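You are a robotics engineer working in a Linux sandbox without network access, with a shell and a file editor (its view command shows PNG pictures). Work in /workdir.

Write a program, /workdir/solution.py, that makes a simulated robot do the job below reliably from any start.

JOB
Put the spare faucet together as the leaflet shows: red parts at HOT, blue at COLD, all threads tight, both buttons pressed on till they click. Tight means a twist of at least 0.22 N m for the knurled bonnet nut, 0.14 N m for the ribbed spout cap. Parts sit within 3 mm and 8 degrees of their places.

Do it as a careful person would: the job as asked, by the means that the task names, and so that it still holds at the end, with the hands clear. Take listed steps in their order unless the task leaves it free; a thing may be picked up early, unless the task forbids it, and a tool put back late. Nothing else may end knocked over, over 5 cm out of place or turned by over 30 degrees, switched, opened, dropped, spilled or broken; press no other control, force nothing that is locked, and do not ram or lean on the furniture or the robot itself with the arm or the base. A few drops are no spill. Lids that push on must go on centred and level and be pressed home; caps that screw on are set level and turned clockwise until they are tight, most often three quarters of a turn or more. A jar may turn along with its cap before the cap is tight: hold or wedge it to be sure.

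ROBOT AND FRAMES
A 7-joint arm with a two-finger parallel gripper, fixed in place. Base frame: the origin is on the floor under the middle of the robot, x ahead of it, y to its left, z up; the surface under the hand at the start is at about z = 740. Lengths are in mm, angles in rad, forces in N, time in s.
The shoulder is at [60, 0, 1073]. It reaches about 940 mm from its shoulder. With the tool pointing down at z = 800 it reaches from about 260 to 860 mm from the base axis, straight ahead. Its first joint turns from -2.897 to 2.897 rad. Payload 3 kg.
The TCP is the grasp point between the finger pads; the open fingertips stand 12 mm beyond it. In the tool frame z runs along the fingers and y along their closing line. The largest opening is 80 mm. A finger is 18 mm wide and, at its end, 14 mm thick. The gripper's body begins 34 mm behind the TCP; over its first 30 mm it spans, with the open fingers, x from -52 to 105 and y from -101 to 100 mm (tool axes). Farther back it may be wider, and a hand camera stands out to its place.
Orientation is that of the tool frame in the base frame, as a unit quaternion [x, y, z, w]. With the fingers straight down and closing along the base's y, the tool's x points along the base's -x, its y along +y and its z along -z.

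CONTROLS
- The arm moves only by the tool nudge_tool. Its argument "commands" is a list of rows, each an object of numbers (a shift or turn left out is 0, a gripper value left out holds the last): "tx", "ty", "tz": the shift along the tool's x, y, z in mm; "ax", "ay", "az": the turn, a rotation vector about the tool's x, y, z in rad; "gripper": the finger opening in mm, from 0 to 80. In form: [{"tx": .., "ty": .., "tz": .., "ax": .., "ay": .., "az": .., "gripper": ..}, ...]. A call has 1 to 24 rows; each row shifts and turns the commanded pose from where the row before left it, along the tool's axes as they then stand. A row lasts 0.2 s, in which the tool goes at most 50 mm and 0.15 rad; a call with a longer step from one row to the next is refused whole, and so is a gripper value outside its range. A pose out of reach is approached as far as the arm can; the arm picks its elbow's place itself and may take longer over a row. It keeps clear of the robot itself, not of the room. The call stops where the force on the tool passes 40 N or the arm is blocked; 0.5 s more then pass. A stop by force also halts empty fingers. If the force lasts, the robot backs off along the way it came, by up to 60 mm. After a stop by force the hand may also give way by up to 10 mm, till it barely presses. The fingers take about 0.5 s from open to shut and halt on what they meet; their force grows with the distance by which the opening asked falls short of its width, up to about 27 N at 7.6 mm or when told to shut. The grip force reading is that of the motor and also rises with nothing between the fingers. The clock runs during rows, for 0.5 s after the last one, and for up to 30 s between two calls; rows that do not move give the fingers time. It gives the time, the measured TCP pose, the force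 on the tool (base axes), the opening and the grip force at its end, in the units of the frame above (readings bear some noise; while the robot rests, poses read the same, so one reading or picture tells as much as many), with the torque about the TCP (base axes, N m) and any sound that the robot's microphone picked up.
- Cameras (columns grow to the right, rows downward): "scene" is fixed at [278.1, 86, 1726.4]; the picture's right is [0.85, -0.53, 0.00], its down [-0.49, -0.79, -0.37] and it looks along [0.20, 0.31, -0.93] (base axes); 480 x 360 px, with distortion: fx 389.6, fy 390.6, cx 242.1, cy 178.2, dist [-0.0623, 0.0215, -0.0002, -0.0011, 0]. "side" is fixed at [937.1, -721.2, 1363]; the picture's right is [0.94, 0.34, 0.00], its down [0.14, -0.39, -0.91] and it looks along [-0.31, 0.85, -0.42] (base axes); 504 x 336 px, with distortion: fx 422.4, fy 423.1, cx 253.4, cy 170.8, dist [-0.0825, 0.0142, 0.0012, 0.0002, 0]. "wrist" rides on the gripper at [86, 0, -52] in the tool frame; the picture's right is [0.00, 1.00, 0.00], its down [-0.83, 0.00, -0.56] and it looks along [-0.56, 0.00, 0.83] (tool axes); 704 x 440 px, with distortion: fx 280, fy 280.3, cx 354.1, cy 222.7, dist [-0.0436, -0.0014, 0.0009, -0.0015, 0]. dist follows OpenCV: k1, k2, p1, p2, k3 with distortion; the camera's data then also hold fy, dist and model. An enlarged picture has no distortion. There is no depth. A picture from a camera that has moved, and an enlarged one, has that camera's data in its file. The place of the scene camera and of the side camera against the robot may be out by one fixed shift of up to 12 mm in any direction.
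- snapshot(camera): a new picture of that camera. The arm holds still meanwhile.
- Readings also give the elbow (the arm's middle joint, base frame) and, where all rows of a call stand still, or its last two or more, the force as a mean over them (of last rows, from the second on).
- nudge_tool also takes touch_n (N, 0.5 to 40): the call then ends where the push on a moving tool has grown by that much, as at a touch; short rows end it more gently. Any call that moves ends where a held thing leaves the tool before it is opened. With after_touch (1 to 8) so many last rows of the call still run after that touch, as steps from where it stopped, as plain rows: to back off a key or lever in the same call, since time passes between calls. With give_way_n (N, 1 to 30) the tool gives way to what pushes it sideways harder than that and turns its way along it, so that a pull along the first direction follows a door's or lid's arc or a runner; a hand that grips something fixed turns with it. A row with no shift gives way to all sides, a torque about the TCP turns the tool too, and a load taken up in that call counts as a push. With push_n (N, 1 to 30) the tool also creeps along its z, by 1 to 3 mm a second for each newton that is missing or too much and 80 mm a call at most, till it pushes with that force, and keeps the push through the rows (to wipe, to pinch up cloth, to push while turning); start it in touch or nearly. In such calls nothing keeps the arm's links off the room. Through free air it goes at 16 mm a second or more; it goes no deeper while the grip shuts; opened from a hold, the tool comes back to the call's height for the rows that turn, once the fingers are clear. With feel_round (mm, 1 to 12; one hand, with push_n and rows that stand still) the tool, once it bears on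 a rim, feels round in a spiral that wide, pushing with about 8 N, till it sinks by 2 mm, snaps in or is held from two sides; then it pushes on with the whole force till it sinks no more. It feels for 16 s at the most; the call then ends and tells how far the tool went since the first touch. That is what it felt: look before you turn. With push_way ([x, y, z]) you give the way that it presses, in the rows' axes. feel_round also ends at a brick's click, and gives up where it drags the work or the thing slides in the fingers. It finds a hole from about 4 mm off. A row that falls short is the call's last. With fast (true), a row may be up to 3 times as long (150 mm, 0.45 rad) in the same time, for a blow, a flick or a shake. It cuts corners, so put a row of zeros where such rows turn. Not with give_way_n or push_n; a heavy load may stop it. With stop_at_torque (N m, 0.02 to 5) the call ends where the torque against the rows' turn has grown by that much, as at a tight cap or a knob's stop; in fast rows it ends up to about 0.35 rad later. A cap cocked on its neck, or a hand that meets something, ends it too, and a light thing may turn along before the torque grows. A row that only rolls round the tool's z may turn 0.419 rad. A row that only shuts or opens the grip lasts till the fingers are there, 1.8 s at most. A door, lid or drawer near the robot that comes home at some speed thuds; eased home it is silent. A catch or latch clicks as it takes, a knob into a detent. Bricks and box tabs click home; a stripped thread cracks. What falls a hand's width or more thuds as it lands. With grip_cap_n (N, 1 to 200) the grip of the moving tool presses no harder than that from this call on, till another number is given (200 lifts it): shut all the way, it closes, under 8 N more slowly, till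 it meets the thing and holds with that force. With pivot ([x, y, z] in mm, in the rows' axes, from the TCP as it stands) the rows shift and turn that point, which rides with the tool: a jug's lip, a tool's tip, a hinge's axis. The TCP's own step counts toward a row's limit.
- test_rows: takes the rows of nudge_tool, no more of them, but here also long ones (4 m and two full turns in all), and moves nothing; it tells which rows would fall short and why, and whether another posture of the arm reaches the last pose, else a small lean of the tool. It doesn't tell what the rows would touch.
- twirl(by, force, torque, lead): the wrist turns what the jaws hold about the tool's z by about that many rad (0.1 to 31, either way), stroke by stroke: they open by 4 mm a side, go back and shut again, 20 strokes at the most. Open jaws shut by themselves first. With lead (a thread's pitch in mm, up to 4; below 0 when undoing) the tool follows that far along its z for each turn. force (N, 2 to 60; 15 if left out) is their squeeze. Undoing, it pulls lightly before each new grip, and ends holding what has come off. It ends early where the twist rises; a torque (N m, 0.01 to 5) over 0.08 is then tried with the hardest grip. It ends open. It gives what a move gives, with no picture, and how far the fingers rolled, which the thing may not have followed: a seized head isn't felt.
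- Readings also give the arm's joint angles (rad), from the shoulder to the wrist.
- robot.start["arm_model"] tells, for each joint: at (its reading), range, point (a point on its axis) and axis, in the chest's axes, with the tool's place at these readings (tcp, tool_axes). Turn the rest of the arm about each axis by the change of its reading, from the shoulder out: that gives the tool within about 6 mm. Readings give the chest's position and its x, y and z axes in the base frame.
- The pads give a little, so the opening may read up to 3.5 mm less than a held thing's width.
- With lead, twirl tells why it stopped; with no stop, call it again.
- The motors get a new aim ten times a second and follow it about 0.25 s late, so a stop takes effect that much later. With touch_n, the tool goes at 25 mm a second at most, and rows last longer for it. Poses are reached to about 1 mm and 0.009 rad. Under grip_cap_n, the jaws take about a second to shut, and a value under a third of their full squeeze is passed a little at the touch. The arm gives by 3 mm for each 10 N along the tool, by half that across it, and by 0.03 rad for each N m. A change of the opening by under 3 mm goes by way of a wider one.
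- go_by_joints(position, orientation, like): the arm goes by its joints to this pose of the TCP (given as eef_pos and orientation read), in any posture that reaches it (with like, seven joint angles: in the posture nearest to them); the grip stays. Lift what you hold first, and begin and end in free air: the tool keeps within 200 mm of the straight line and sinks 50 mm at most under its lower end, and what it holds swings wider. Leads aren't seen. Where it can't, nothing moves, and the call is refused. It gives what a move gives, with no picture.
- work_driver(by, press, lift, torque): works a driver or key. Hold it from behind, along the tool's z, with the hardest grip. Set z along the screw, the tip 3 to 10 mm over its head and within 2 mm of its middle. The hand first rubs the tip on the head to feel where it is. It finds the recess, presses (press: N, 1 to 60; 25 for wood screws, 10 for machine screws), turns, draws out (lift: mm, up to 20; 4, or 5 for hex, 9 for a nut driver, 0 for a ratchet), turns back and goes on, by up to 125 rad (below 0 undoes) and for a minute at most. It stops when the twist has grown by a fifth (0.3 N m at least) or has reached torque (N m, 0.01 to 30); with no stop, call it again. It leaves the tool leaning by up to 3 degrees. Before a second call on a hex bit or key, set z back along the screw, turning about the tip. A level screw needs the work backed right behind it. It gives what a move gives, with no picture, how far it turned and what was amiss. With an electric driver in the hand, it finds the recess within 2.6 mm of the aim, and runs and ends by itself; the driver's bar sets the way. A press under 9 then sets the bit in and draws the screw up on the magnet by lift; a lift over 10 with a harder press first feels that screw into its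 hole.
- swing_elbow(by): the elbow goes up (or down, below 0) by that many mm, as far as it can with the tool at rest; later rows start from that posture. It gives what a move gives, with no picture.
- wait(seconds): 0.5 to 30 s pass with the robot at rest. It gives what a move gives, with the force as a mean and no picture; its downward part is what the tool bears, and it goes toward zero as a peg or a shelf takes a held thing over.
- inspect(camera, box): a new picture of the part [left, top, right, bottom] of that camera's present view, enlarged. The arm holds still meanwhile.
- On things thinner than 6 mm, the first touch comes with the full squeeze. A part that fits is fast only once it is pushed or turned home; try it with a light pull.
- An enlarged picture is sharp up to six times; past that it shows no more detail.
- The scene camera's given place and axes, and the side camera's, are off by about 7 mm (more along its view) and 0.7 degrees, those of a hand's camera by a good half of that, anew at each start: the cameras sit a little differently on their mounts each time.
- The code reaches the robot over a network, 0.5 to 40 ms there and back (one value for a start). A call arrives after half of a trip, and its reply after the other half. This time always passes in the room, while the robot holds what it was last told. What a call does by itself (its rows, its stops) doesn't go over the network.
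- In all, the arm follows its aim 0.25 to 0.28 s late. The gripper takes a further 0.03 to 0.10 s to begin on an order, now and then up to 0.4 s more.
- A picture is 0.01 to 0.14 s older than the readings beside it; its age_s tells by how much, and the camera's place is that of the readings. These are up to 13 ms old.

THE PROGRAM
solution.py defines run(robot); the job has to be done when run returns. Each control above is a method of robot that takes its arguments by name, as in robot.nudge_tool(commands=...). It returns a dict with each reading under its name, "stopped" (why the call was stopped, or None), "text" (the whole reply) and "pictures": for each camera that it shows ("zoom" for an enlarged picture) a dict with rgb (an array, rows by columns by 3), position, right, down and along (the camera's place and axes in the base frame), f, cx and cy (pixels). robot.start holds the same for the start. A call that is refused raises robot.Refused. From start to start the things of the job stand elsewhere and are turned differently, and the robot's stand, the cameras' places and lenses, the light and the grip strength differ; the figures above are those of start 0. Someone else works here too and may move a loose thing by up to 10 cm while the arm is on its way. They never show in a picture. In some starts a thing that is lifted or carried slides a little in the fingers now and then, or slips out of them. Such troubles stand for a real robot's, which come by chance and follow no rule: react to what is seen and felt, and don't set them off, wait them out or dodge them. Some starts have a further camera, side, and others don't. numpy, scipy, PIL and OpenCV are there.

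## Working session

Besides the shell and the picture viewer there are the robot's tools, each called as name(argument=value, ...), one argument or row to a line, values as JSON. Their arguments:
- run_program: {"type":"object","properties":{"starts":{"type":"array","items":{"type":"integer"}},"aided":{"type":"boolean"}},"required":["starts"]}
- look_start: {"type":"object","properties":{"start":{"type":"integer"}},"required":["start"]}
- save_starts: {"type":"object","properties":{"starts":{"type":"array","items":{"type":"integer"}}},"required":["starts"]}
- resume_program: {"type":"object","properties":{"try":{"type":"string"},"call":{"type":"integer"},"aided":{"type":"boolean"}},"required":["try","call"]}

Start 0 reads:
time: 0.0
eef_pos: [316.0, 462.0, 1082.0]
orientation: [0.0, 1.0, 0.0, 0.0]
force: [-0.5, -0.4, -0.4]
moment: [0.0, -0.01, 0.02]
finger_gap: 79.8
grip_force: 0.1
joint angles: [1.037, -0.065, 0.028, 2.117, 0.002, 1.089, 1.063]
elbow: [89.3, 53.5, 1392.0]
chest position: [0.1, 0.2, 1072.9]
chest axes: [[1.0, 0.0, 0.0], [0.0, 1.0, 0.0], [0.0, 0.0, 1.0]]
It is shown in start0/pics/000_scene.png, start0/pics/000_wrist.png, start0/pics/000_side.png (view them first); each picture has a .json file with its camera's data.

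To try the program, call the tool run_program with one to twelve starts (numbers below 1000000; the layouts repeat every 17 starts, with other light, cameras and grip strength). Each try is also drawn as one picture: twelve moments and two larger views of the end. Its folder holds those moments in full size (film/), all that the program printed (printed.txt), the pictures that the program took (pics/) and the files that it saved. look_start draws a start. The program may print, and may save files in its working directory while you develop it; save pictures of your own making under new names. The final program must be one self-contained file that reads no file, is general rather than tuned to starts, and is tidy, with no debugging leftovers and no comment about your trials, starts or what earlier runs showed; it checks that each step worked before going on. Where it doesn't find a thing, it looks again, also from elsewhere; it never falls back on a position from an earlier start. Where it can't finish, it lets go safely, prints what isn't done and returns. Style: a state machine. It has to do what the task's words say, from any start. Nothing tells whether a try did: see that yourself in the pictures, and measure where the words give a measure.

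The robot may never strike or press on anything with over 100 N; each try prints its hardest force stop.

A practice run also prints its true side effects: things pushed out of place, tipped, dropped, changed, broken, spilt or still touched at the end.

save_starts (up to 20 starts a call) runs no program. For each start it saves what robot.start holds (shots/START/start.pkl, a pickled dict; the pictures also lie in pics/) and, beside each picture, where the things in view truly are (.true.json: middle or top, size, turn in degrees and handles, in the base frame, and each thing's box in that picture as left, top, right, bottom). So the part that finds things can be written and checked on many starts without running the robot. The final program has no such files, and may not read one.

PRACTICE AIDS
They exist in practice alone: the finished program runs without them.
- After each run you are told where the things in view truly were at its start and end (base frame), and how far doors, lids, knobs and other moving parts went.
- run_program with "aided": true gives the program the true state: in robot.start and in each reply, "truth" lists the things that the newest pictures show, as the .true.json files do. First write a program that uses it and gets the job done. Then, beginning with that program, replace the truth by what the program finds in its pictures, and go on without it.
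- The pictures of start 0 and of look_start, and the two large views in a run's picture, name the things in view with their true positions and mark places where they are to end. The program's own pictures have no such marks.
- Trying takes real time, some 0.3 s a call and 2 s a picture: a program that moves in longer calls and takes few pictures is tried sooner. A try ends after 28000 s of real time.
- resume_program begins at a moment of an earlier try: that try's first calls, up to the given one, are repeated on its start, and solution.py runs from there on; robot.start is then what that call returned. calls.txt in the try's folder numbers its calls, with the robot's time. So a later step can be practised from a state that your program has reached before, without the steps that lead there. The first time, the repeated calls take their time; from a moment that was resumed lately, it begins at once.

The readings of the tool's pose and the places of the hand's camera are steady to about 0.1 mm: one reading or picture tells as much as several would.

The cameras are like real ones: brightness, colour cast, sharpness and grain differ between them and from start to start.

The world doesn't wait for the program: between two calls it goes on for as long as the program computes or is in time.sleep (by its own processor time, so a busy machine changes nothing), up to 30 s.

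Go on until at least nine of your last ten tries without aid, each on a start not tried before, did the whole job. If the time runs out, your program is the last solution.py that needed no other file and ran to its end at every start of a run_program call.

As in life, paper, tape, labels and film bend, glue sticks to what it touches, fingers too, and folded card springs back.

```bash
cd /workdir; ls -laR . | head -50; cat start0/pics/*.json; nproc; free -g
```

```text
.:
total 16
drwxr-xr-x  4 agent agent 4096 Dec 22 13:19 .
drwxr-xr-x 22 root  root  4096 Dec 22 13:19 ..
drwxr-xr-x  2 agent agent 4096 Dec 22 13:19 pics
drwxr-xr-x  3 agent agent 4096 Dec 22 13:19 start0

./pics:
total 8
drwxr-xr-x 2 agent agent 4096 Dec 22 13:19 .
drwxr-xr-x 4 agent agent 4096 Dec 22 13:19 ..

./start0:
total 12
drwxr-xr-x 3 agent agent 4096 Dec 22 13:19 .
drwxr-xr-x 4 agent agent 4096 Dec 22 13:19 ..
drwxr-xr-x 2 agent agent 4096 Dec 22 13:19 pics

./start0/pics:
total 916
drwxr-xr-x 2 agent agent   4096 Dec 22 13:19 .
drwxr-xr-x 3 agent agent   4096 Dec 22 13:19 ..
-rw-r--r-- 1 agent agent    275 Jan  1  1970 000_scene.json
-rw-r--r-- 1 agent agent 266019 Jan  1  1970 000_scene.png
-rw-r--r-- 1 agent agent    273 Jan  1  1970 000_side.json
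-rw-r--r-- 1 agent agent 241271 Jan  1  1970 000_side.png
-rw-r--r-- 1 agent agent    273 Jan  1  1970 000_wrist.json
-rw-r--r-- 1 agent agent 407508 Jan  1  1970 000_wrist.png
{"position": [278.1, 86.0, 1726.4], "right": [0.8481, -0.5298, 0.0], "down": [-0.4921, -0.7877, -0.3707], "along": [0.1964, 0.3144, -0.9287], "f": 389.6, "cx": 242.1, "cy": 178.2, "fy": 390.6, "dist": [-0.0623, 0.0215, -0.0002, -0.0011, 0], "model": "radial", "age_s": 0.045}{"position": [937.1, -721.2, 1363.0], "right": [0.9397, 0.342, 0.0], "down": [0.1432, -0.3935, -0.9081], "along": [-0.3105, 0.8533, -0.4188], "f": 422.4, "cx": 253.4, "cy": 170.8, "fy": 423.1, "dist": [-0.0825, 0.0142, 0.0012, 0.0002, 0], "model": "radial", "age_s": 0.037}{"position": [229.3, 462.7, 1133.4], "right": [-0.0021, 1.0, 0.0002], "down": [0.8274, 0.0016, 0.5616], "along": [0.5616, 0.0014, -0.8274], "f": 280.0, "cx": 354.1, "cy": 222.7, "fy": 280.3, "dist": [-0.0436, -0.0014, 0.0009, -0.0015, 0], "model": "radial", "age_s": 0.049}2
               total        used        free      shared  buff/cache   available
Mem:               3           0           3           0           0           3
Swap:              0           0           0
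```

View /workdir/start0/pics/000_scene.png

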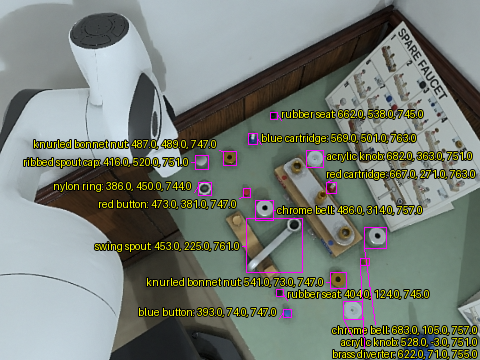

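View /workdir/start0/pics/000_wrist.png

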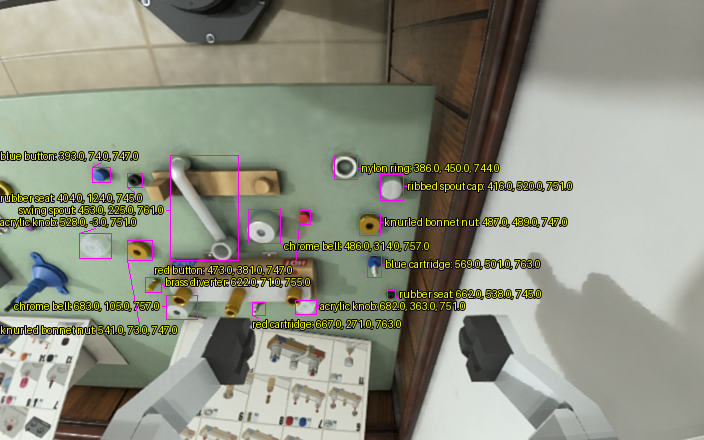

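View /workdir/start0/pics/000_side.png

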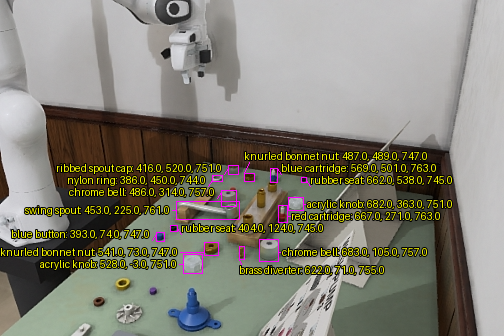

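save_starts(
  starts=[0,1,2,3,4,5,6,7,8,9,10,11,12,13,14,15,16],
)

```text
shots/0: start.pkl, pics/000_scene.true.json, pics/000_wrist.true.json, pics/000_side.true.json
shots/1: start.pkl, pics/000_scene.true.json, pics/000_wrist.true.json, pics/000_side.true.json
shots/2: start.pkl, pics/000_scene.true.json, pics/000_wrist.true.json, pics/000_side.true.json
shots/3: start.pkl, pics/000_scene.true.json, pics/000_wrist.true.json, pics/000_side.true.json
shots/4: start.pkl, pics/000_scene.true.json, pics/000_wrist.true.json, pics/000_side.true.json
shots/5: start.pkl, pics/000_scene.true.json, pics/000_wrist.true.json, pics/000_side.true.json
shots/6: start.pkl, pics/000_scene.true.json, pics/000_wrist.true.json, pics/000_side.true.json
shots/7: start.pkl, pics/000_scene.true.json, pics/000_wrist.true.json, pics/000_side.true.json
shots/8: start.pkl, pics/000_scene.true.json, pics/000_wrist.true.json, pics/000_side.true.json
shots/9: start.pkl, pics/000_scene.true.json, pics/000_wrist.true.json, pics/000_side.true.json
shots/10: start.pkl, pics/000_scene.true.json, pics/000_wrist.true.json, pics/000_side.true.json
shots/11: start.pkl, pics/000_scene.true.json, pics/000_wrist.true.json, pics/000_side.true.json
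shots/12: start.pkl, pics/000_scene.true.json, pics/000_wrist.true.json, pics/000_side.true.json
shots/13: start.pkl, pics/000_scene.true.json, pics/000_wrist.true.json, pics/000_side.true.json
shots/14: start.pkl, pics/000_scene.true.json, pics/000_wrist.true.json, pics/000_side.true.json
shots/15: start.pkl, pics/000_scene.true.json, pics/000_wrist.true.json, pics/000_side.true.json
shots/16: start.pkl, pics/000_scene.true.json, pics/000_wrist.true.json, pics/000_side.true.json
```

```bash
cd /workdir; ls shots/0/pics shots/1/pics; python3 -c "
import json,pickle
d=json.load(open('shots/0/pics/000_scene.true.json'))
print(type(d))
if isinstance(d,dict):
  for k,v in d.items():
    if isinstance(v,list):
      print(k)
      for x in v: print('  ',x)
    else: print(k,v)
else:
  for x in d: print(x)
s=pickle.load(open('shots/0/start.pkl','rb'))
for k,v in s.items():
  if k!='pictures': print(k,v)
for k,v in s['pictures'].items(): print(k,{a:(b if a!='rgb' else b.shape) for a,b in v.items()})
"; python3 -c "import cv2,scipy,numpy,sys;print(cv2.__version__,scipy.__version__,numpy.__version__,sys.version)"; pip list 2>/dev/null; which gcc g++ cc clang
```

```text
shots/0/pics:
000_scene.json
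000_scene.png
000_scene.true.json
000_side.json
000_side.png
000_side.true.json
000_wrist.json
000_wrist.png
000_wrist.true.json

shots/1/pics:
000_scene.json
000_scene.png
000_scene.true.json
000_side.json
000_side.png
000_side.true.json
000_wrist.json
000_wrist.png
000_wrist.true.json
<class 'dict'>
time_s 0.0
things
   {'name': 'rubber seat', 'centre': [662.0, 538.0, 745.0], 'size': [17.0, 17.0, 10.0], 'yaw': 119.0, 'tilt': 0, 'foot_top_z': [740.0, 750.0], 'box': [270, 112, 277, 119]}
   {'name': 'red cartridge', 'centre': [667.0, 271.0, 763.0], 'size': [25.0, 25.0, 47.0], 'yaw': -68.0, 'tilt': 0, 'foot_top_z': [740.0, 787.0], 'box': [326, 182, 336, 193]}
   {'name': 'chrome bell', 'centre': [486.0, 314.0, 757.0], 'size': [48.0, 48.0, 33.0], 'yaw': 82.0, 'tilt': 0, 'foot_top_z': [740.0, 773.0], 'box': [255, 200, 273, 220]}
   {'name': 'acrylic knob', 'centre': [682.0, 363.0, 751.0], 'size': [44.0, 44.0, 22.0], 'yaw': 72.0, 'tilt': 0, 'foot_top_z': [740.0, 762.0], 'box': [306, 150, 323, 167]}
   {'name': 'rubber seat', 'centre': [404.0, 124.0, 745.0], 'size': [17.0, 17.0, 10.0], 'yaw': -82.0, 'tilt': 0, 'foot_top_z': [740.0, 750.0], 'box': [276, 289, 283, 296]}
   {'name': 'blue cartridge', 'centre': [569.0, 501.0, 763.0], 'size': [25.0, 25.0, 47.0], 'yaw': -129.0, 'tilt': 0, 'foot_top_z': [740.0, 787.0], 'box': [248, 133, 257, 144]}
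   {'name': 'chrome bell', 'centre': [683.0, 105.0, 757.0], 'size': [48.0, 48.0, 33.0], 'yaw': -69.0, 'tilt': 0, 'foot_top_z': [740.0, 773.0], 'box': [364, 227, 386, 248]}
   {'name': 'acrylic knob', 'centre': [528.0, -3.0, 751.0], 'size': [44.0, 44.0, 22.0], 'yaw': 104.0, 'tilt': 0, 'foot_top_z': [740.0, 762.0], 'box': [343, 301, 362, 319]}
   {'name': 'brass diverter', 'centre': [622.0, 71.0, 755.0], 'size': [12.0, 12.0, 30.0], 'yaw': -9.0, 'tilt': 0, 'foot_top_z': [740.0, 770.0], 'box': [360, 258, 369, 265]}
   {'name': 'nylon ring', 'centre': [386.0, 450.0, 744.0], 'size': [34.0, 34.0, 9.0], 'yaw': 7.0, 'tilt': 0, 'foot_top_z': [740.0, 749.0], 'box': [198, 182, 211, 195]}
   {'name': 'swing spout', 'centre': [453.0, 225.0, 761.0], 'size': [34.0, 180.0, 67.0], 'yaw': -79.0, 'tilt': 12, 'foot_top_z': [709.0, 813.0], 'box': [246, 218, 302, 272]}
   {'name': 'knurled bonnet nut', 'centre': [487.0, 489.0, 747.0], 'size': [36.0, 36.0, 14.0], 'yaw': 132.0, 'tilt': 0, 'foot_top_z': [740.0, 754.0], 'box': [223, 151, 236, 165]}
   {'name': 'red button', 'centre': [473.0, 381.0, 747.0], 'size': [18.0, 18.0, 14.0], 'yaw': 127.0, 'tilt': 0, 'foot_top_z': [740.0, 754.0], 'box': [243, 188, 250, 197]}
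   {'name': 'knurled bonnet nut', 'centre': [541.0, 73.0, 747.0], 'size': [36.0, 36.0, 14.0], 'yaw': 3.0, 'tilt': 0, 'foot_top_z': [740.0, 754.0], 'box': [330, 272, 346, 288]}
   {'name': 'blue button', 'centre': [393.0, 74.0, 747.0], 'size': [18.0, 18.0, 14.0], 'yaw': -173.0, 'tilt': 0, 'foot_top_z': [740.0, 754.0], 'box': [283, 309, 291, 317]}
   {'name': 'ribbed spout cap', 'centre': [416.0, 520.0, 751.0], 'size': [34.0, 34.0, 23.0], 'yaw': 48.0, 'tilt': 0, 'foot_top_z': [740.0, 763.0], 'box': [195, 155, 208, 169]}
stopped None
text time: 0.0
eef_pos: [316.0, 462.0, 1082.0]
orientation: [0.0, 1.0, 0.0, 0.0]
force: [-0.5, -0.4, -0.4]
moment: [0.0, -0.01, 0.02]
finger_gap: 79.8
grip_force: 0.1
joint angles: [1.037, -0.065, 0.028, 2.117, 0.002, 1.089, 1.063]
elbow: [89.3, 53.5, 1392.0]
chest position: [0.1, 0.2, 1072.9]
chest axes: [[1.0, 0.0, 0.0], [0.0, 1.0, 0.0], [0.0, 0.0, 1.0]]
time 0.0
eef_pos [316.0, 462.0, 1082.0]
orientation [0.0, 1.0, 0.0, 0.0]
force [-0.5, -0.4, -0.4]
moment [0.0, -0.01, 0.02]
finger_gap 79.8
grip_force 0.1
joint angles [1.037, -0.065, 0.028, 2.117, 0.002, 1.089, 1.063]
elbow [89.3, 53.5, 1392.0]
chest position [0.1, 0.2, 1072.9]
chest axes [[1.0, 0.0, 0.0], [0.0, 1.0, 0.0], [0.0, 0.0, 1.0]]
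arm_model {'at': [1.0362, -0.06528, 0.0281, 2.11743, 0.00209, 1.08943, 1.06308], 'range': [[-2.86234, 2.86234], [-1.72788, 1.72788], [-2.86234, 2.86234], [0.10472, 3.03687], [-2.86234, 2.86234], [-0.57596, 3.12414], [-3.64774, 2.07694]], 'point': [[60.0, 0.0, 0.0], [60.0, 0.0, 0.0], [49.5, -17.7, 315.3], [89.4, 54.3, 320.7], [273.3, 385.2, 216.0], [273.3, 385.2, 216.0], [316.0, 462.1, 109.0]], 'axis': [[0.0, 0.0, 1.0], [-0.8605, 0.5095, 0.0], [-0.0332, -0.0561, 0.9979], [-0.8744, 0.4852, -0.0018], [0.4308, 0.7746, -0.4631], [-0.874, 0.486, 0.0], [0.0, -0.0001, -1.0]], 'slides': [False, False, False, False, False, False, False], 'tcp': [316.0, 462.1, 9.0], 'tool_axes': [[-1.0, -0.0002, 0.0], [-0.0002, 1.0, -0.0001], [0.0, -0.0001, -1.0]]}
scene {'position': array([ 278.1,   86. , 1726.4]), 'right': array([ 0.8481, -0.5298,  0.    ]), 'down': array([-0.4921, -0.7877, -0.3707]), 'along': array([ 0.1964,  0.3144, -0.9287]), 'f': 389.6, 'cx': 242.1, 'cy': 178.2, 'fy': 390.6, 'dist': array([-0.0623,  0.0215, -0.0002, -0.0011,  0.    ]), 'model': 'radial', 'age_s': 0.045, 'rgb': (360, 480, 3)}
wrist {'position': array([ 229.3,  462.7, 1133.4]), 'right': array([-2.1e-03,  1.0e+00,  2.0e-04]), 'down': array([0.8274, 0.0016, 0.5616]), 'along': array([ 0.5616,  0.0014, -0.8274]), 'f': 280.0, 'cx': 354.1, 'cy': 222.7, 'fy': 280.3, 'dist': array([-0.0436, -0.0014,  0.0009, -0.0015,  0.    ]), 'model': 'radial', 'age_s': 0.049, 'rgb': (440, 704, 3)}
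side {'position': array([ 937.1, -721.2, 1363. ]), 'right': array([0.9397, 0.342 , 0.    ]), 'down': array([ 0.1432, -0.3935, -0.9081]), 'along': array([-0.3105,  0.8533, -0.4188]), 'f': 422.4, 'cx': 253.4, 'cy': 170.8, 'fy': 423.1, 'dist': array([-0.0825,  0.0142,  0.0012,  0.0002,  0.    ]), 'model': 'radial', 'age_s': 0.037, 'rgb': (336, 504, 3)}
4.12.0 1.16.1 2.3.5 3.13.15 (main, Aug  5 2026, 12:25:43) [GCC 15.3.0]which: no gcc in (/usr/local/sbin:/usr/local/bin:/usr/sbin:/usr/bin:/sbin:/bin)
which: no g++ in (/usr/local/sbin:/usr/local/bin:/usr/sbin:/usr/bin:/sbin:/bin)
which: no cc in (/usr/local/sbin:/usr/local/bin:/usr/sbin:/usr/bin:/sbin:/bin)
which: no clang in (/usr/local/sbin:/usr/local/bin:/usr/sbin:/usr/bin:/sbin:/bin)
```

```bash
cd /workdir; mkdir -p dev view; python3 -c "
import cv2,numpy as np
for cam,cols in (('scene',3),('wrist',2)):
  ims=[cv2.imread(f'shots/{i}/pics/000_{cam}.png') for i in range(17)]
  for i,im in enumerate(ims): cv2.putText(im,str(i),(5,25),0,0.9,(0,255,255),2)
  n=9 if cam=='scene' else 6
  ims+= [np.zeros_like(ims[0])]
  for k in range(0,18,n):
    s=ims[k:k+n]
    cv2.imwrite(f'view/{cam}_{k}.png',np.vstack([np.hstack(s[j:j+cols]) for j in range(0,n,cols)]))
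"; ls view; python3 -c "
import importlib.metadata as m
print([d.name for d in m.distributions()])"
```

```text
scene_0.png
scene_9.png
wrist_0.png
wrist_12.png
wrist_6.png
['opencv-python-headless', 'PyOpenGL', 'scipy', 'pillow', 'fsspec', 'numpy', 'absl-py', 'glfw', 'mujoco', 'etils', 'typing_extensions', 'importlib_resources', 'zipp']
```

View /workdir/view/scene_0.png

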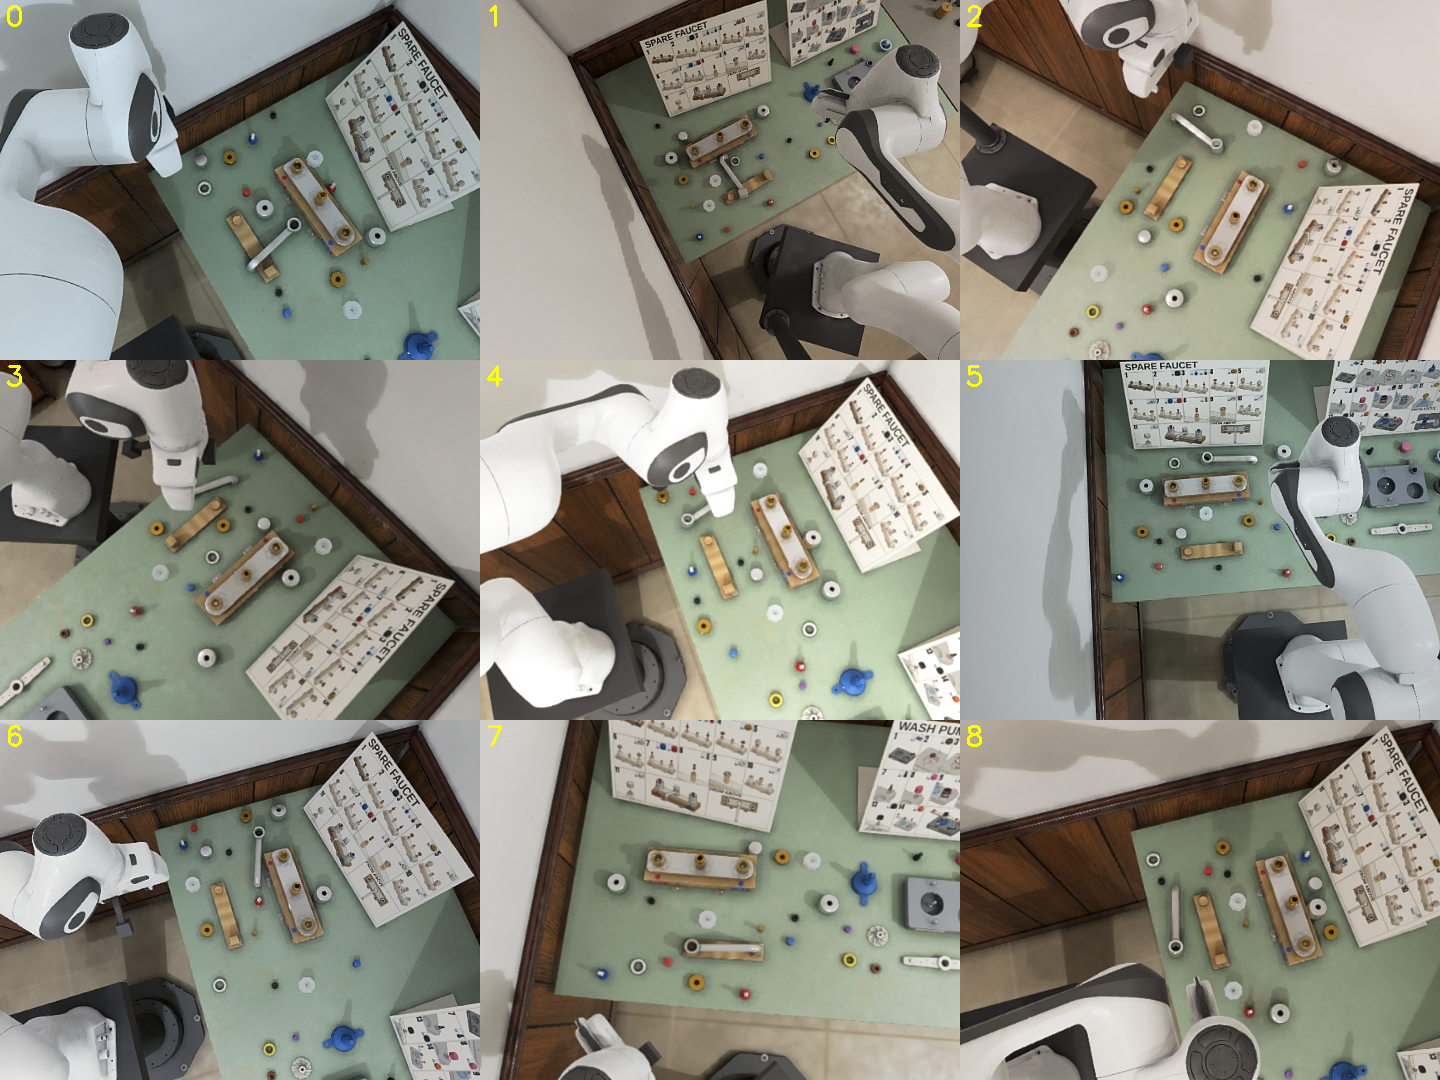

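View /workdir/view/scene_9.png

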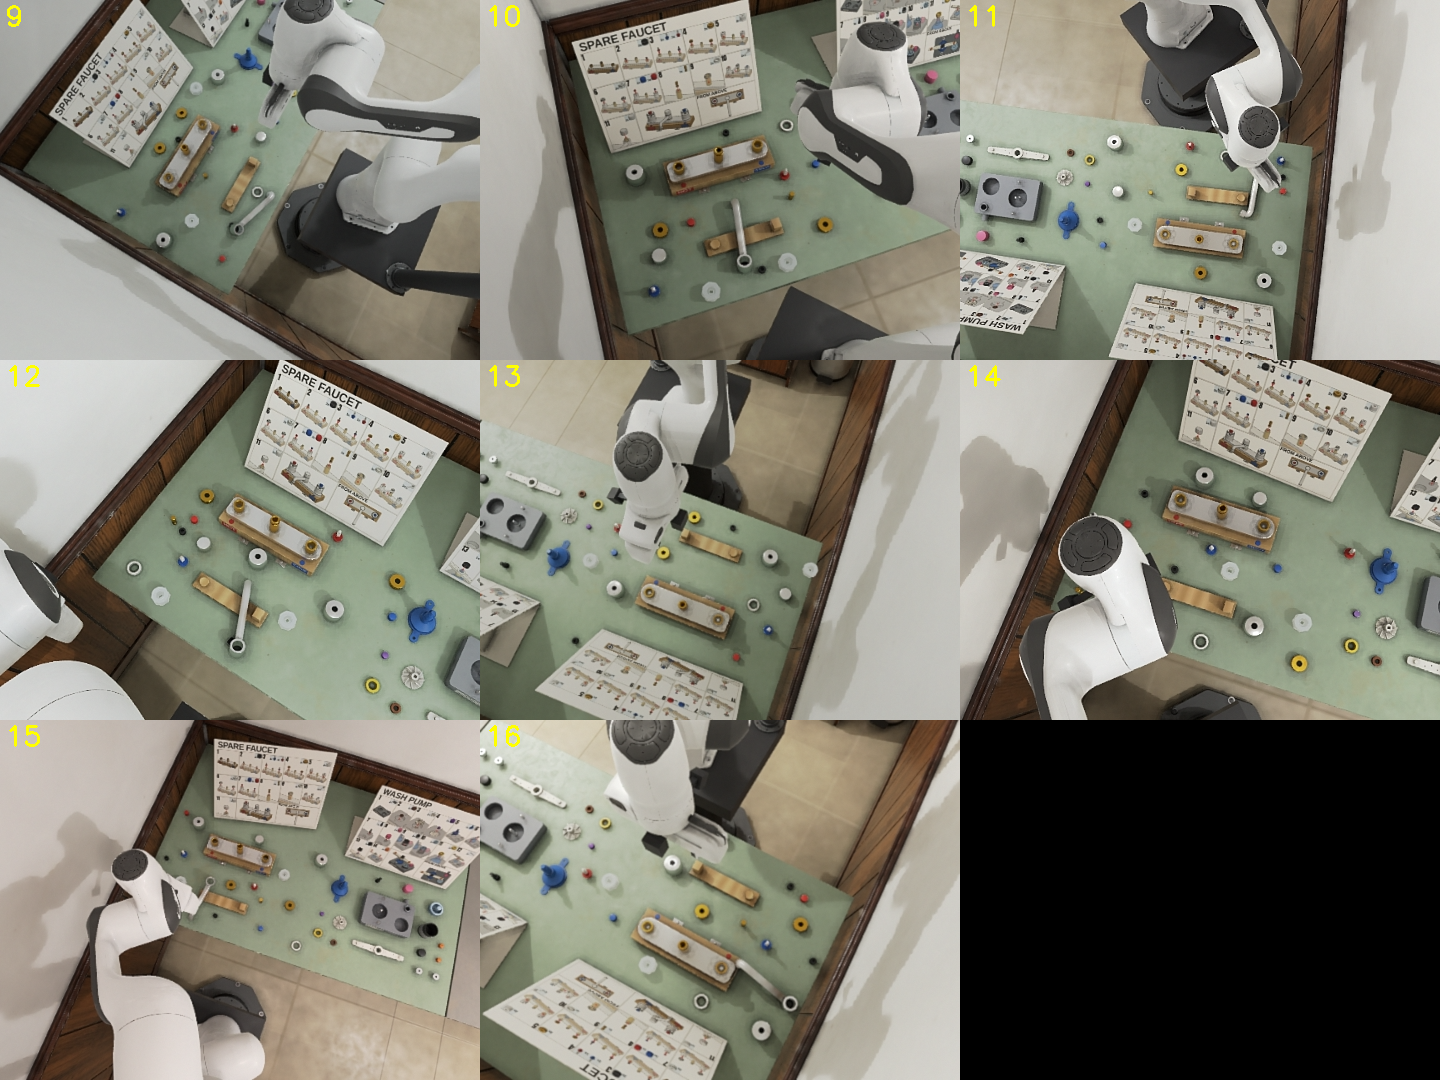

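```bash
cd /workdir; cat > dev/tab.py <<'E'
import json,pickle,numpy as np
for i in range(17):
  s=pickle.load(open(f'shots/{i}/start.pkl','rb'))
  T={}
  for c in ('scene','wrist','side'):
    try: d=json.load(open(f'shots/{i}/pics/000_{c}.true.json'))
    except: continue
    for t in d['things']: T[(t['name'],tuple(t['centre']))]=t
    ex=set(d)-{'time_s','things'}
    if ex: print(ex)
  print('==',i,s['eef_pos'],s['orientation'],s['chest position'],list(s['pictures']),len(T), s['pictures']['wrist']['f'])
  print('  ','; '.join(f"{k[0].split()[0][0]+k[0].split()[-1][:4]} {int(k[1][0])},{int(k[1][1])}"+(f" z{t['centre'][2]:.0f} yaw{t['yaw']:.0f} tilt{t['tilt']}" if t['tilt'] or 'spout'==k[0][-5:] or t['foot_top_z'][0]!=740 else '') for k,t in sorted(T.items())))
E
python3 dev/tab.py
```

```text
== 0 [316.0, 462.0, 1082.0] [0.0, 1.0, 0.0, 0.0] [0.1, 0.2, 1072.9] ['scene', 'wrist', 'side'] 16 280.0
   aknob 528,-3; aknob 682,363; bbutt 393,74; bcart 569,501; bdive 622,71; cbell 486,314; cbell 683,105; knut 487,489; knut 541,73; nring 386,450; rbutt 473,381; rcart 667,271; rcap 416,520; rseat 404,124; rseat 662,538; sspou 453,225 z761 yaw-79 tilt12
== 1 [423.8, 221.7, 1106.1] [0.0, 1.0, 0.0, 0.0] [0.1, 0.1, 1073.1] ['scene', 'wrist', 'side'] 16 280.0
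   aknob 152,509; aknob 245,514; bbutt 383,377; bcart 37,508; bdive 132,565; cbell 276,690; cbell 548,418; knut 216,626; knut 449,191; nring 336,465; rbutt 90,424; rcart 225,303; rcap 370,677; rseat 383,785; rseat 473,293; sspou 279,459 z759 yaw-148 tilt90
== 2 [308.8, 431.2, 1106.7] [0.0, 1.0, 0.0, 0.0] [0.1, 0.1, 1073.1] ['scene', 'wrist', 'side'] 16 280.0
   aknob 327,16; aknob 484,580; bbutt 463,113; bcart 673,409; bdive 293,251; cbell 527,61; cbell 730,579; knut 291,198; knut 434,223; nring 315,549; rbutt 652,549; rcart 480,3; rcap 378,154; rseat 286,323; rseat 684,208; sspou 344,481 z761 yaw-98 tilt12
== 3 [463.8, -56.4, 1066.9] [0.0, 1.0, 0.0, 0.0] [0.0, 0.0, 1073.0] ['scene', 'wrist', 'side'] 16 280.0
   aknob 351,-212; aknob 777,-123; bbutt 433,-246; bcart 596,130; bdive 751,-17; cbell 488,-417; cbell 690,-213; knut 330,-93; knut 508,-77; nring 484,-164; rbutt 715,-48; rcart 297,-313; rcap 617,-70; rseat 315,-401; rseat 573,-27; sspou 458,28 z761 yaw111 tilt12
== 4 [471.8, 180.3, 1056.5] [0.0, 1.0, 0.0, 0.0] [-0.2, 0.0, 1073.0] ['scene', 'wrist', 'side'] 16 280.0
   aknob 550,-75; aknob 690,337; bbutt 411,-129; bcart 388,111; bdive 571,102; cbell 711,-77; cbell 732,72; knut 365,-37; knut 385,363; nring 616,-147; rbutt 473,346; rcart 552,-222; rcap 546,37; rseat 372,33; rseat 522,88; sspou 499,272 z761 yaw103 tilt12
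== 5 [498.2, 17.5, 1082.8] [0.0, 1.0, 0.0, 0.0] [-0.0, 0.0, 1073.1] ['scene', 'wrist', 'side'] 16 280.0
   aknob 528,261; aknob 557,-33; bbutt 467,42; bcart 349,539; bdive 550,86; cbell 630,441; cbell 706,-6; knut 487,464; knut 493,129; nring 706,348; rbutt 375,421; rcart 319,32; rcap 469,343; rseat 355,237; rseat 453,414; sspou 700,169 z761 yaw-6 tilt12
== 6 [300.4, -268.8, 1029.2] [0.0, 1.0, 0.0, 0.0] [0.2, -0.0, 1072.9] ['scene', 'wrist', 'side'] 16 280.0
   aknob 5,-612; aknob 367,-394; bbutt 16,-763; bcart 492,-400; bdive 180,-520; cbell 227,-740; cbell 509,-701; knut 228,-397; knut 529,-604; nring 74,-388; rbutt 540,-443; rcart 262,-560; rcap 451,-458; rseat 29,-530; rseat 434,-522; sspou 389,-598 z761 yaw-110 tilt12
== 7 [-28.3, 409.5, 1033.8] [0.0, 1.0, 0.0, 0.0] [-0.1, -0.1, 1073.1] ['scene', 'wrist', 'side'] 16 280.0
   aknob 253,573; aknob 548,518; bbutt 371,405; bcart -19,630; bdive 335,473; cbell 139,782; cbell 500,411; knut 137,474; knut 497,575; nring 55,592; rbutt 115,555; rcart 206,380; rcap 460,635; rseat 177,699; rseat 418,439; sspou 234,493 z783 yaw47 tilt0
== 8 [436.6, 6.0, 1049.1] [0.0, 1.0, 0.0, 0.0] [0.0, 0.1, 1073.0] ['scene', 'wrist', 'side'] 16 280.0
   aknob 521,98; aknob 593,305; bbutt 421,59; bcart 798,374; bdive 596,244; cbell 608,19; cbell 778,234; knut 599,456; knut 795,168; nring 415,473; rbutt 545,405; rcart 543,41; rcap 797,297; rseat 422,410; rseat 591,385; sspou 432,302 z761 yaw166 tilt12
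== 9 [382.6, 3.8, 1110.5] [0.0, 1.0, 0.0, 0.0] [0.1, -0.0, 1072.8] ['scene', 'wrist', 'side'] 16 280.0
   aknob 487,333; aknob 714,-66; bbutt 413,-96; bcart 695,422; bdive 522,188; cbell 529,426; cbell 668,-140; knut 705,180; knut 708,38; nring 351,150; rbutt 345,387; rcart 523,-1; rcap 430,-17; rseat 371,284; rseat 670,123; sspou 328,215 z762 yaw-16 tilt26
== 10 [404.1, 265.5, 1017.6] [0.0, 1.0, 0.0, 0.0] [-0.1, 0.1, 1072.9] ['scene', 'wrist', 'side'] 16 280.0
   aknob 66,372; aknob 207,245; bbutt 477,286; bcart 6,487; bdive 363,306; cbell 234,678; cbell 640,364; knut 138,549; knut 333,202; nring 548,399; rbutt 190,494; rcart 407,344; rcap 82,518; rseat 166,291; rseat 453,534; sspou 218,376 z761 yaw125 tilt13
== 11 [193.6, 523.7, 1112.6] [0.0, 1.0, 0.0, 0.0] [-0.1, -0.0, 1073.1] ['scene', 'wrist', 'side'] 16 280.0
   aknob 214,780; aknob 525,457; bbutt 639,449; bcart 46,572; bdive 427,409; cbell 313,826; cbell 424,215; knut 309,408; knut 451,694; nring 171,457; rbutt 98,651; rcart 243,364; rcap 505,345; rseat 71,617; rseat 604,381; sspou 168,595 z754 yaw-157 tilt90
== 12 [157.0, 459.2, 1042.5] [0.0, 1.0, 0.0, 0.0] [-0.0, -0.0, 1072.9] ['scene', 'wrist', 'side'] 16 280.0
   aknob 328,397; aknob 439,113; bbutt 579,-90; bcart 427,401; bdive 504,486; cbell 515,34; cbell 530,251; knut 610,457; knut 663,-63; nring 350,495; rbutt 537,446; rcart 689,114; rcap 492,385; rseat 329,197 z748 yaw-12 tilt90; rseat 494,453; sspou 391,205 z761 yaw114 tilt12
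== 13 [186.4, -490.7, 1081.7] [0.0, 1.0, 0.0, 0.0] [-0.1, -0.1, 1073.1] ['scene', 'wrist', 'side'] 16 280.0
   aknob -59,-584; aknob 557,-372; bbutt -5,-535; bcart 497,-582; bdive 79,-472; cbell 49,-633; cbell 432,-384; knut 133,-483; knut 176,-346; nring 435,-529; rbutt 439,-683; rcart -25,-463; rcap 509,-469; rseat 4,-806; rseat 297,-332; sspou -6,-349 z761 yaw-128 tilt12
== 14 [83.8, 502.4, 1035.0] [0.0, 1.0, 0.0, 0.0] [-0.1, 0.0, 1073.0] ['scene', 'wrist', 'side'] 16 280.0
   aknob 281,488; aknob 374,306; bbutt 385,442; bcart 265,553; bdive -55,605; cbell 269,350; cbell 333,723; knut 5,696; knut 322,230; nring 147,374; rbutt 113,703; rcart 556,396; rcap 429,613; rseat 166,551; rseat 183,756; sspou 40,520 z761 yaw-132 tilt12
== 15 [405.2, 266.4, 1027.2] [0.0, 1.0, 0.0, 0.0] [-0.1, 0.0, 1073.0] ['scene', 'wrist', 'side'] 16 280.0
   aknob 530,333; aknob 688,-35; bbutt 461,-12; bcart 639,363; bdive 560,19; cbell 781,355; cbell 790,-154; knut 579,-90; knut 582,147; nring 444,-157; rbutt 813,424; rcart 603,60; rcap 795,102; rseat 451,163; rseat 604,425; sspou 490,230 z771 yaw-99 tilt20
== 16 [433.3, 242.2, 1092.1] [0.0, 1.0, 0.0, 0.0] [0.1, 0.1, 1072.9] ['scene', 'wrist', 'side'] 16 280.0
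   aknob 501,38; aknob 637,241; bbutt 579,99; bcart 451,474; bdive 432,399; cbell 383,162; cbell 638,556; knut 362,527; knut 454,291; nring 649,400; rbutt 295,505; rcart 513,-26; rcap 250,234; rseat 282,459; rseat 430,595; sspou 539,516 z773 yaw-9 tilt0
```

save_starts(
  starts=[17,18,19,20,21,22,23,24,25,26,27,28,29,30,31,32,33],
)

```text
shots/17: start.pkl, pics/000_scene.true.json, pics/000_wrist.true.json, pics/000_side.true.json
shots/18: start.pkl, pics/000_scene.true.json, pics/000_wrist.true.json, pics/000_side.true.json
shots/19: start.pkl, pics/000_scene.true.json, pics/000_wrist.true.json, pics/000_side.true.json
shots/20: start.pkl, pics/000_scene.true.json, pics/000_wrist.true.json, pics/000_side.true.json
shots/21: start.pkl, pics/000_scene.true.json, pics/000_wrist.true.json, pics/000_side.true.json
shots/22: start.pkl, pics/000_scene.true.json, pics/000_wrist.true.json, pics/000_side.true.json
shots/23: start.pkl, pics/000_scene.true.json, pics/000_wrist.true.json, pics/000_side.true.json
shots/24: start.pkl, pics/000_scene.true.json, pics/000_wrist.true.json, pics/000_side.true.json
shots/25: start.pkl, pics/000_scene.true.json, pics/000_wrist.true.json, pics/000_side.true.json
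shots/26: start.pkl, pics/000_scene.true.json, pics/000_wrist.true.json, pics/000_side.true.json
shots/27: start.pkl, pics/000_scene.true.json, pics/000_wrist.true.json, pics/000_side.true.json
shots/28: start.pkl, pics/000_scene.true.json, pics/000_wrist.true.json, pics/000_side.true.json
shots/29: start.pkl, pics/000_scene.true.json, pics/000_wrist.true.json, pics/000_side.true.json
shots/30: start.pkl, pics/000_scene.true.json, pics/000_wrist.true.json, pics/000_side.true.json
shots/31: start.pkl, pics/000_scene.true.json, pics/000_wrist.true.json, pics/000_side.true.json
shots/32: start.pkl, pics/000_scene.true.json, pics/000_wrist.true.json, pics/000_side.true.json
shots/33: start.pkl, pics/000_scene.true.json, pics/000_wrist.true.json, pics/000_side.true.json
```

```bash
cd /workdir; sed -i 's/for i in range(17):/import sys\nfor i in range(int(sys.argv[1]),int(sys.argv[2])):/' dev/tab.py; python3 dev/tab.py 17 34 | cut -c1-420
```

```text
== 17 [416.3, 249.1, 1035.3] [0.0, 1.0, 0.0, 0.0] [-0.1, -0.1, 1072.8] ['scene', 'wrist', 'side'] 16 280.0
   aknob 528,-3; aknob 682,363; bbutt 393,74; bcart 569,501; bdive 622,71; cbell 486,315; cbell 683,105; knut 487,489; knut 541,73; nring 385,450; rbutt 472,381; rcart 667,271; rcap 416,520; rseat 404,124; rseat 662,539; sspou 453,225 z761 yaw-79 tilt12
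== 18 [64.4, 386.2, 1020.2] [0.0, 1.0, 0.0, 0.0] [0.1, 0.2, 1073.0] ['scene', 'wrist', 'side'] 16 280.0
   aknob 152,509; aknob 245,514; bbutt 383,377; bcart 37,508; bdive 132,565; cbell 276,690; cbell 548,418; knut 216,626; knut 449,191; nring 336,465; rbutt 90,424; rcart 225,303; rcap 370,677; rseat 383,785; rseat 473,293; sspou 279,459 z759 yaw-148 tilt90
== 19 [131.6, 373.0, 1052.5] [0.0, 1.0, 0.0, 0.0] [-0.0, -0.0, 1072.9] ['scene', 'wrist', 'side'] 16 280.0
   aknob 327,16; aknob 484,580; bbutt 463,113; bcart 673,409; bdive 293,251; cbell 527,61; cbell 730,579; knut 291,198; knut 434,223; nring 315,549; rbutt 652,549; rcart 480,3; rcap 378,154; rseat 286,323; rseat 684,208; sspou 344,481 z761 yaw-98 tilt12
== 20 [430.0, 229.9, 1088.1] [0.0, 1.0, 0.0, 0.0] [-0.0, 0.2, 1072.9] ['scene', 'wrist', 'side'] 16 280.0
   aknob 351,-212; aknob 777,-123; bbutt 433,-246; bcart 596,130; bdive 751,-17; cbell 488,-417; cbell 690,-213; knut 330,-93; knut 508,-77; nring 484,-164; rbutt 715,-48; rcart 297,-313; rcap 617,-70; rseat 315,-401; rseat 573,-27; sspou 458,28 z761 yaw111 tilt12
== 21 [387.2, 136.8, 1071.7] [0.0, 1.0, 0.0, 0.0] [-0.1, -0.0, 1073.0] ['scene', 'wrist', 'side'] 16 280.0
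   aknob 550,-75; aknob 690,337; bbutt 411,-128; bcart 388,111; bdive 571,102; cbell 711,-77; cbell 732,72; knut 365,-37; knut 385,363; nring 616,-147; rbutt 473,346; rcart 552,-222; rcap 546,38; rseat 372,33; rseat 521,88; sspou 498,272 z761 yaw103 tilt12
== 22 [423.2, 315.1, 1098.3] [0.0, 1.0, 0.0, 0.0] [-0.1, 0.1, 1073.0] ['scene', 'wrist', 'side'] 16 280.0
   aknob 528,261; aknob 557,-33; bbutt 467,42; bcart 349,539; bdive 550,86; cbell 630,441; cbell 706,-6; knut 487,464; knut 493,129; nring 706,348; rbutt 375,421; rcart 319,32; rcap 469,343; rseat 355,237; rseat 453,414; sspou 700,169 z761 yaw-6 tilt12
== 23 [124.9, -472.7, 1062.0] [0.0, 1.0, 0.0, 0.0] [-0.1, -0.1, 1072.8] ['scene', 'wrist', 'side'] 16 280.0
   aknob 5,-612; aknob 367,-394; bbutt 16,-763; bcart 492,-400; bdive 180,-520; cbell 227,-740; cbell 509,-701; knut 228,-397; knut 529,-604; nring 74,-388; rbutt 540,-443; rcart 262,-560; rcap 451,-458; rseat 29,-530; rseat 434,-522; sspou 389,-598 z761 yaw-110 tilt12
== 24 [59.9, 471.9, 1059.8] [0.0, 1.0, 0.0, 0.0] [-0.0, -0.1, 1072.9] ['scene', 'wrist', 'side'] 16 280.0
   aknob 253,573; aknob 548,518; bbutt 371,405; bcart -19,630; bdive 335,473; cbell 139,782; cbell 500,411; knut 137,474; knut 497,575; nring 55,592; rbutt 115,555; rcart 206,380; rcap 460,635; rseat 177,699; rseat 418,439; sspou 234,493 z783 yaw47 tilt0
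== 25 [468.1, 181.7, 1046.0] [0.0, 1.0, 0.0, 0.0] [-0.1, 0.1, 1072.9] ['scene', 'wrist', 'side'] 16 280.0
   aknob 521,98; aknob 593,305; bbutt 421,59; bcart 798,374; bdive 596,244; cbell 608,19; cbell 778,234; knut 599,456; knut 795,168; nring 415,473; rbutt 545,405; rcart 543,41; rcap 797,297; rseat 422,410; rseat 591,385; sspou 432,302 z761 yaw166 tilt12
== 26 [173.7, 372.1, 1084.9] [0.0, 1.0, 0.0, 0.0] [-0.1, -0.0, 1072.9] ['scene', 'wrist', 'side'] 16 280.0
   aknob 487,333; aknob 714,-66; bbutt 413,-96; bcart 695,422; bdive 522,188; cbell 529,426; cbell 668,-140; knut 705,180; knut 708,38; nring 351,150; rbutt 345,387; rcart 523,-1; rcap 430,-17; rseat 371,284; rseat 670,123; sspou 328,215 z762 yaw-16 tilt26
== 27 [501.9, 186.7, 1049.6] [0.0, 1.0, 0.0, 0.0] [0.0, -0.1, 1073.1] ['scene', 'wrist', 'side'] 16 280.0
   aknob 66,372; aknob 207,245; bbutt 477,286; bcart 6,487; bdive 363,306; cbell 234,678; cbell 640,364; knut 138,549; knut 333,202; nring 548,399; rbutt 190,494; rcart 407,344; rcap 82,518; rseat 166,291; rseat 453,534; sspou 218,376 z761 yaw125 tilt13
== 28 [308.4, 464.4, 1119.5] [0.0, 1.0, 0.0, 0.0] [0.2, -0.1, 1072.9] ['scene', 'wrist', 'side'] 16 280.0
   aknob 214,780; aknob 525,457; bbutt 639,449; bcart 46,572; bdive 427,409; cbell 313,826; cbell 424,215; knut 309,408; knut 451,694; nring 171,457; rbutt 98,651; rcart 243,364; rcap 505,345; rseat 71,617; rseat 604,381; sspou 168,595 z754 yaw-157 tilt90
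== 29 [311.3, 451.2, 1027.3] [0.0, 1.0, 0.0, 0.0] [0.2, 0.0, 1073.0] ['scene', 'wrist', 'side'] 16 280.0
   aknob 327,397; aknob 439,113; bbutt 579,-90; bcart 427,402; bdive 504,486; cbell 515,34; cbell 530,251; knut 610,457; knut 663,-63; nring 350,495; rbutt 536,446; rcart 689,115; rcap 492,385; rseat 329,197 z748 yaw-12 tilt90; rseat 494,453; sspou 391,205 z761 yaw114 tilt12
== 30 [125.4, -420.8, 1058.3] [0.0, 1.0, 0.0, 0.0] [0.1, 0.1, 1073.1] ['scene', 'wrist', 'side'] 16 280.0
   aknob -59,-584; aknob 557,-372; bbutt -5,-535; bcart 497,-582; bdive 79,-472; cbell 49,-633; cbell 432,-384; knut 133,-483; knut 176,-346; nring 435,-529; rbutt 439,-683; rcart -25,-463; rcap 509,-469; rseat 4,-806; rseat 297,-332; sspou -6,-349 z761 yaw-128 tilt12
== 31 [296.2, 427.0, 1123.2] [0.0, 1.0, 0.0, 0.0] [0.1, -0.1, 1072.9] ['scene', 'wrist', 'side'] 16 280.0
   aknob 281,488; aknob 374,306; bbutt 385,442; bcart 265,553; bdive -55,605; cbell 269,350; cbell 333,723; knut 5,696; knut 322,230; nring 147,374; rbutt 113,703; rcart 556,396; rcap 429,613; rseat 166,551; rseat 183,756; sspou 40,520 z761 yaw-132 tilt12
== 32 [412.9, -215.0, 1054.5] [0.0, 1.0, 0.0, 0.0] [0.0, -0.1, 1072.8] ['scene', 'wrist', 'side'] 16 280.0
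   aknob 530,333; aknob 688,-35; bbutt 461,-12; bcart 639,363; bdive 560,19; cbell 781,355; cbell 790,-154; knut 579,-90; knut 582,147; nring 444,-157; rbutt 813,424; rcart 603,60; rcap 795,102; rseat 451,163; rseat 604,425; sspou 490,230 z771 yaw-99 tilt20
== 33 [318.4, 428.9, 1029.7] [0.0, 1.0, 0.0, 0.0] [0.1, -0.0, 1073.0] ['scene', 'wrist', 'side'] 16 280.0
   aknob 501,38; aknob 637,241; bbutt 579,99; bcart 451,474; bdive 432,399; cbell 383,162; cbell 638,556; knut 362,527; knut 454,291; nring 649,400; rbutt 295,505; rcart 513,-26; rcap 250,234; rseat 282,459; rseat 430,595; sspou 539,516 z773 yaw-9 tilt0
```

```bash
cd /workdir; cat > dev/base.py <<'E'
import numpy as np, cv2, pickle, json, time
from scipy.spatial.transform import Rotation as Rot

def unit(v):
    v=np.asarray(v,float); return v/np.linalg.norm(v)
def down(yaw,pitch=0.0):
    """Tool pointing down; the camera looks toward yaw; pitch leans the fingers toward yaw."""
    return (Rot.from_euler('z',yaw)*Rot.from_euler('y',-pitch)*Rot.from_quat([0,1,0,0])).as_matrix()
class A:
    def __init__(s,robot):
        s.r=robot; s.last=robot.start; s.n=0; s.log=[]
        s.p=np.array(s.last['eef_pos'],float); s.R=Rot.from_quat(s.last['orientation']).as_matrix()
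    def upd(s,r):
        s.last=r
        s.p=np.array(r['eef_pos'],float); s.R=Rot.from_quat(r['orientation']).as_matrix()
        return r
    def rows(s,p0,R0,p,R,step=45,turn=0.14,n=None):
        d=np.asarray(p)-p0; w=Rot.from_matrix(R0.T@R).as_rotvec()
        n=n or max(1,int(np.ceil(max(np.linalg.norm(d)/step,np.linalg.norm(w)/turn))))
        out=[]
        for i in range(n):
            t=(R0@Rot.from_rotvec(w*i/n).as_matrix()).T@d/n
            out.append(dict(zip(('tx','ty','tz','ax','ay','az'),map(float,[*t,*(w/n)]))))
        return out
    def go(s,p,R=None,g=None,step=45,still=0,**k):
        R=s.R if R is None else R
        rows=s.rows(s.p,s.R,p,R,step)+[{}]*still
        if g is not None: rows[0]['gripper']=g
        for i in range(0,len(rows),24):
            r=s.upd(s.r.nudge_tool(commands=rows[i:i+24],**k))
            if r['stopped']: print('STOP',r['stopped']); break
        return r
    def n_(s,rows,**k):
        return s.upd(s.r.nudge_tool(commands=rows,**k))
    def keep(s,name,pic):
        pic=dict(pic); pic['tcp']=s.p.copy(); pic['R']=s.R.copy()
        pickle.dump(pic,open(f'{name}.pkl','wb'))
        cv2.imwrite(f'{name}.png',pic['rgb'][...,::-1])
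        return pic
    def snap(s,name,cam='wrist'):
        r=s.r.snapshot(camera=cam); s.lastpic=r
        return s.keep(name,r['pictures'][cam])
    def zoom(s,name,box,cam='wrist'):
        r=s.r.inspect(camera=cam,box=[int(b) for b in box]); s.lastpic=r
        return s.keep(name,r['pictures']['zoom'])
def proj(c,P):
    d=np.asarray(P,float)-c['position']; z=d@c['along']
    return np.stack([c['cx']+c['f']*(d@c['right'])/z,c['cy']+c.get('fy',c['f'])*(d@c['down'])/z],-1)
E
cat > dev/e1.py <<'E'
def run(robot):
    a=A(robot)
    print(robot.start.get('truth'))
    t=time.time()
    r=a.go([600,330,1000],down(0.05,0.3)); print(r['text'],list(r),list(r['pictures']),time.time()-t)
    t=time.time()
    p=a.snap('leaf'); print(a.lastpic['text'],time.time()-t)
    t=time.time()
    z=a.zoom('leafz',[200,100,500,400]); print(a.lastpic['text'],{k:v for k,v in z.items() if k!='rgb'},z['rgb'].shape,time.time()-t)
    z=a.zoom('scenez',[320,10,480,240],'scene'); print(a.lastpic['text'],{k:v for k,v in z.items() if k!='rgb'},z['rgb'].shape)
    z=a.zoom('full',[0,0,704,440]); print(a.lastpic['text'],{k:v for k,v in z.items() if k!='rgb'},z['rgb'].shape)
    z=a.zoom('small',[300,200,360,240]); print(a.lastpic['text'],{k:v for k,v in z.items() if k!='rgb'},z['rgb'].shape)
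E
cat dev/base.py dev/e1.py > solution.py
```

```text
(no output)
```

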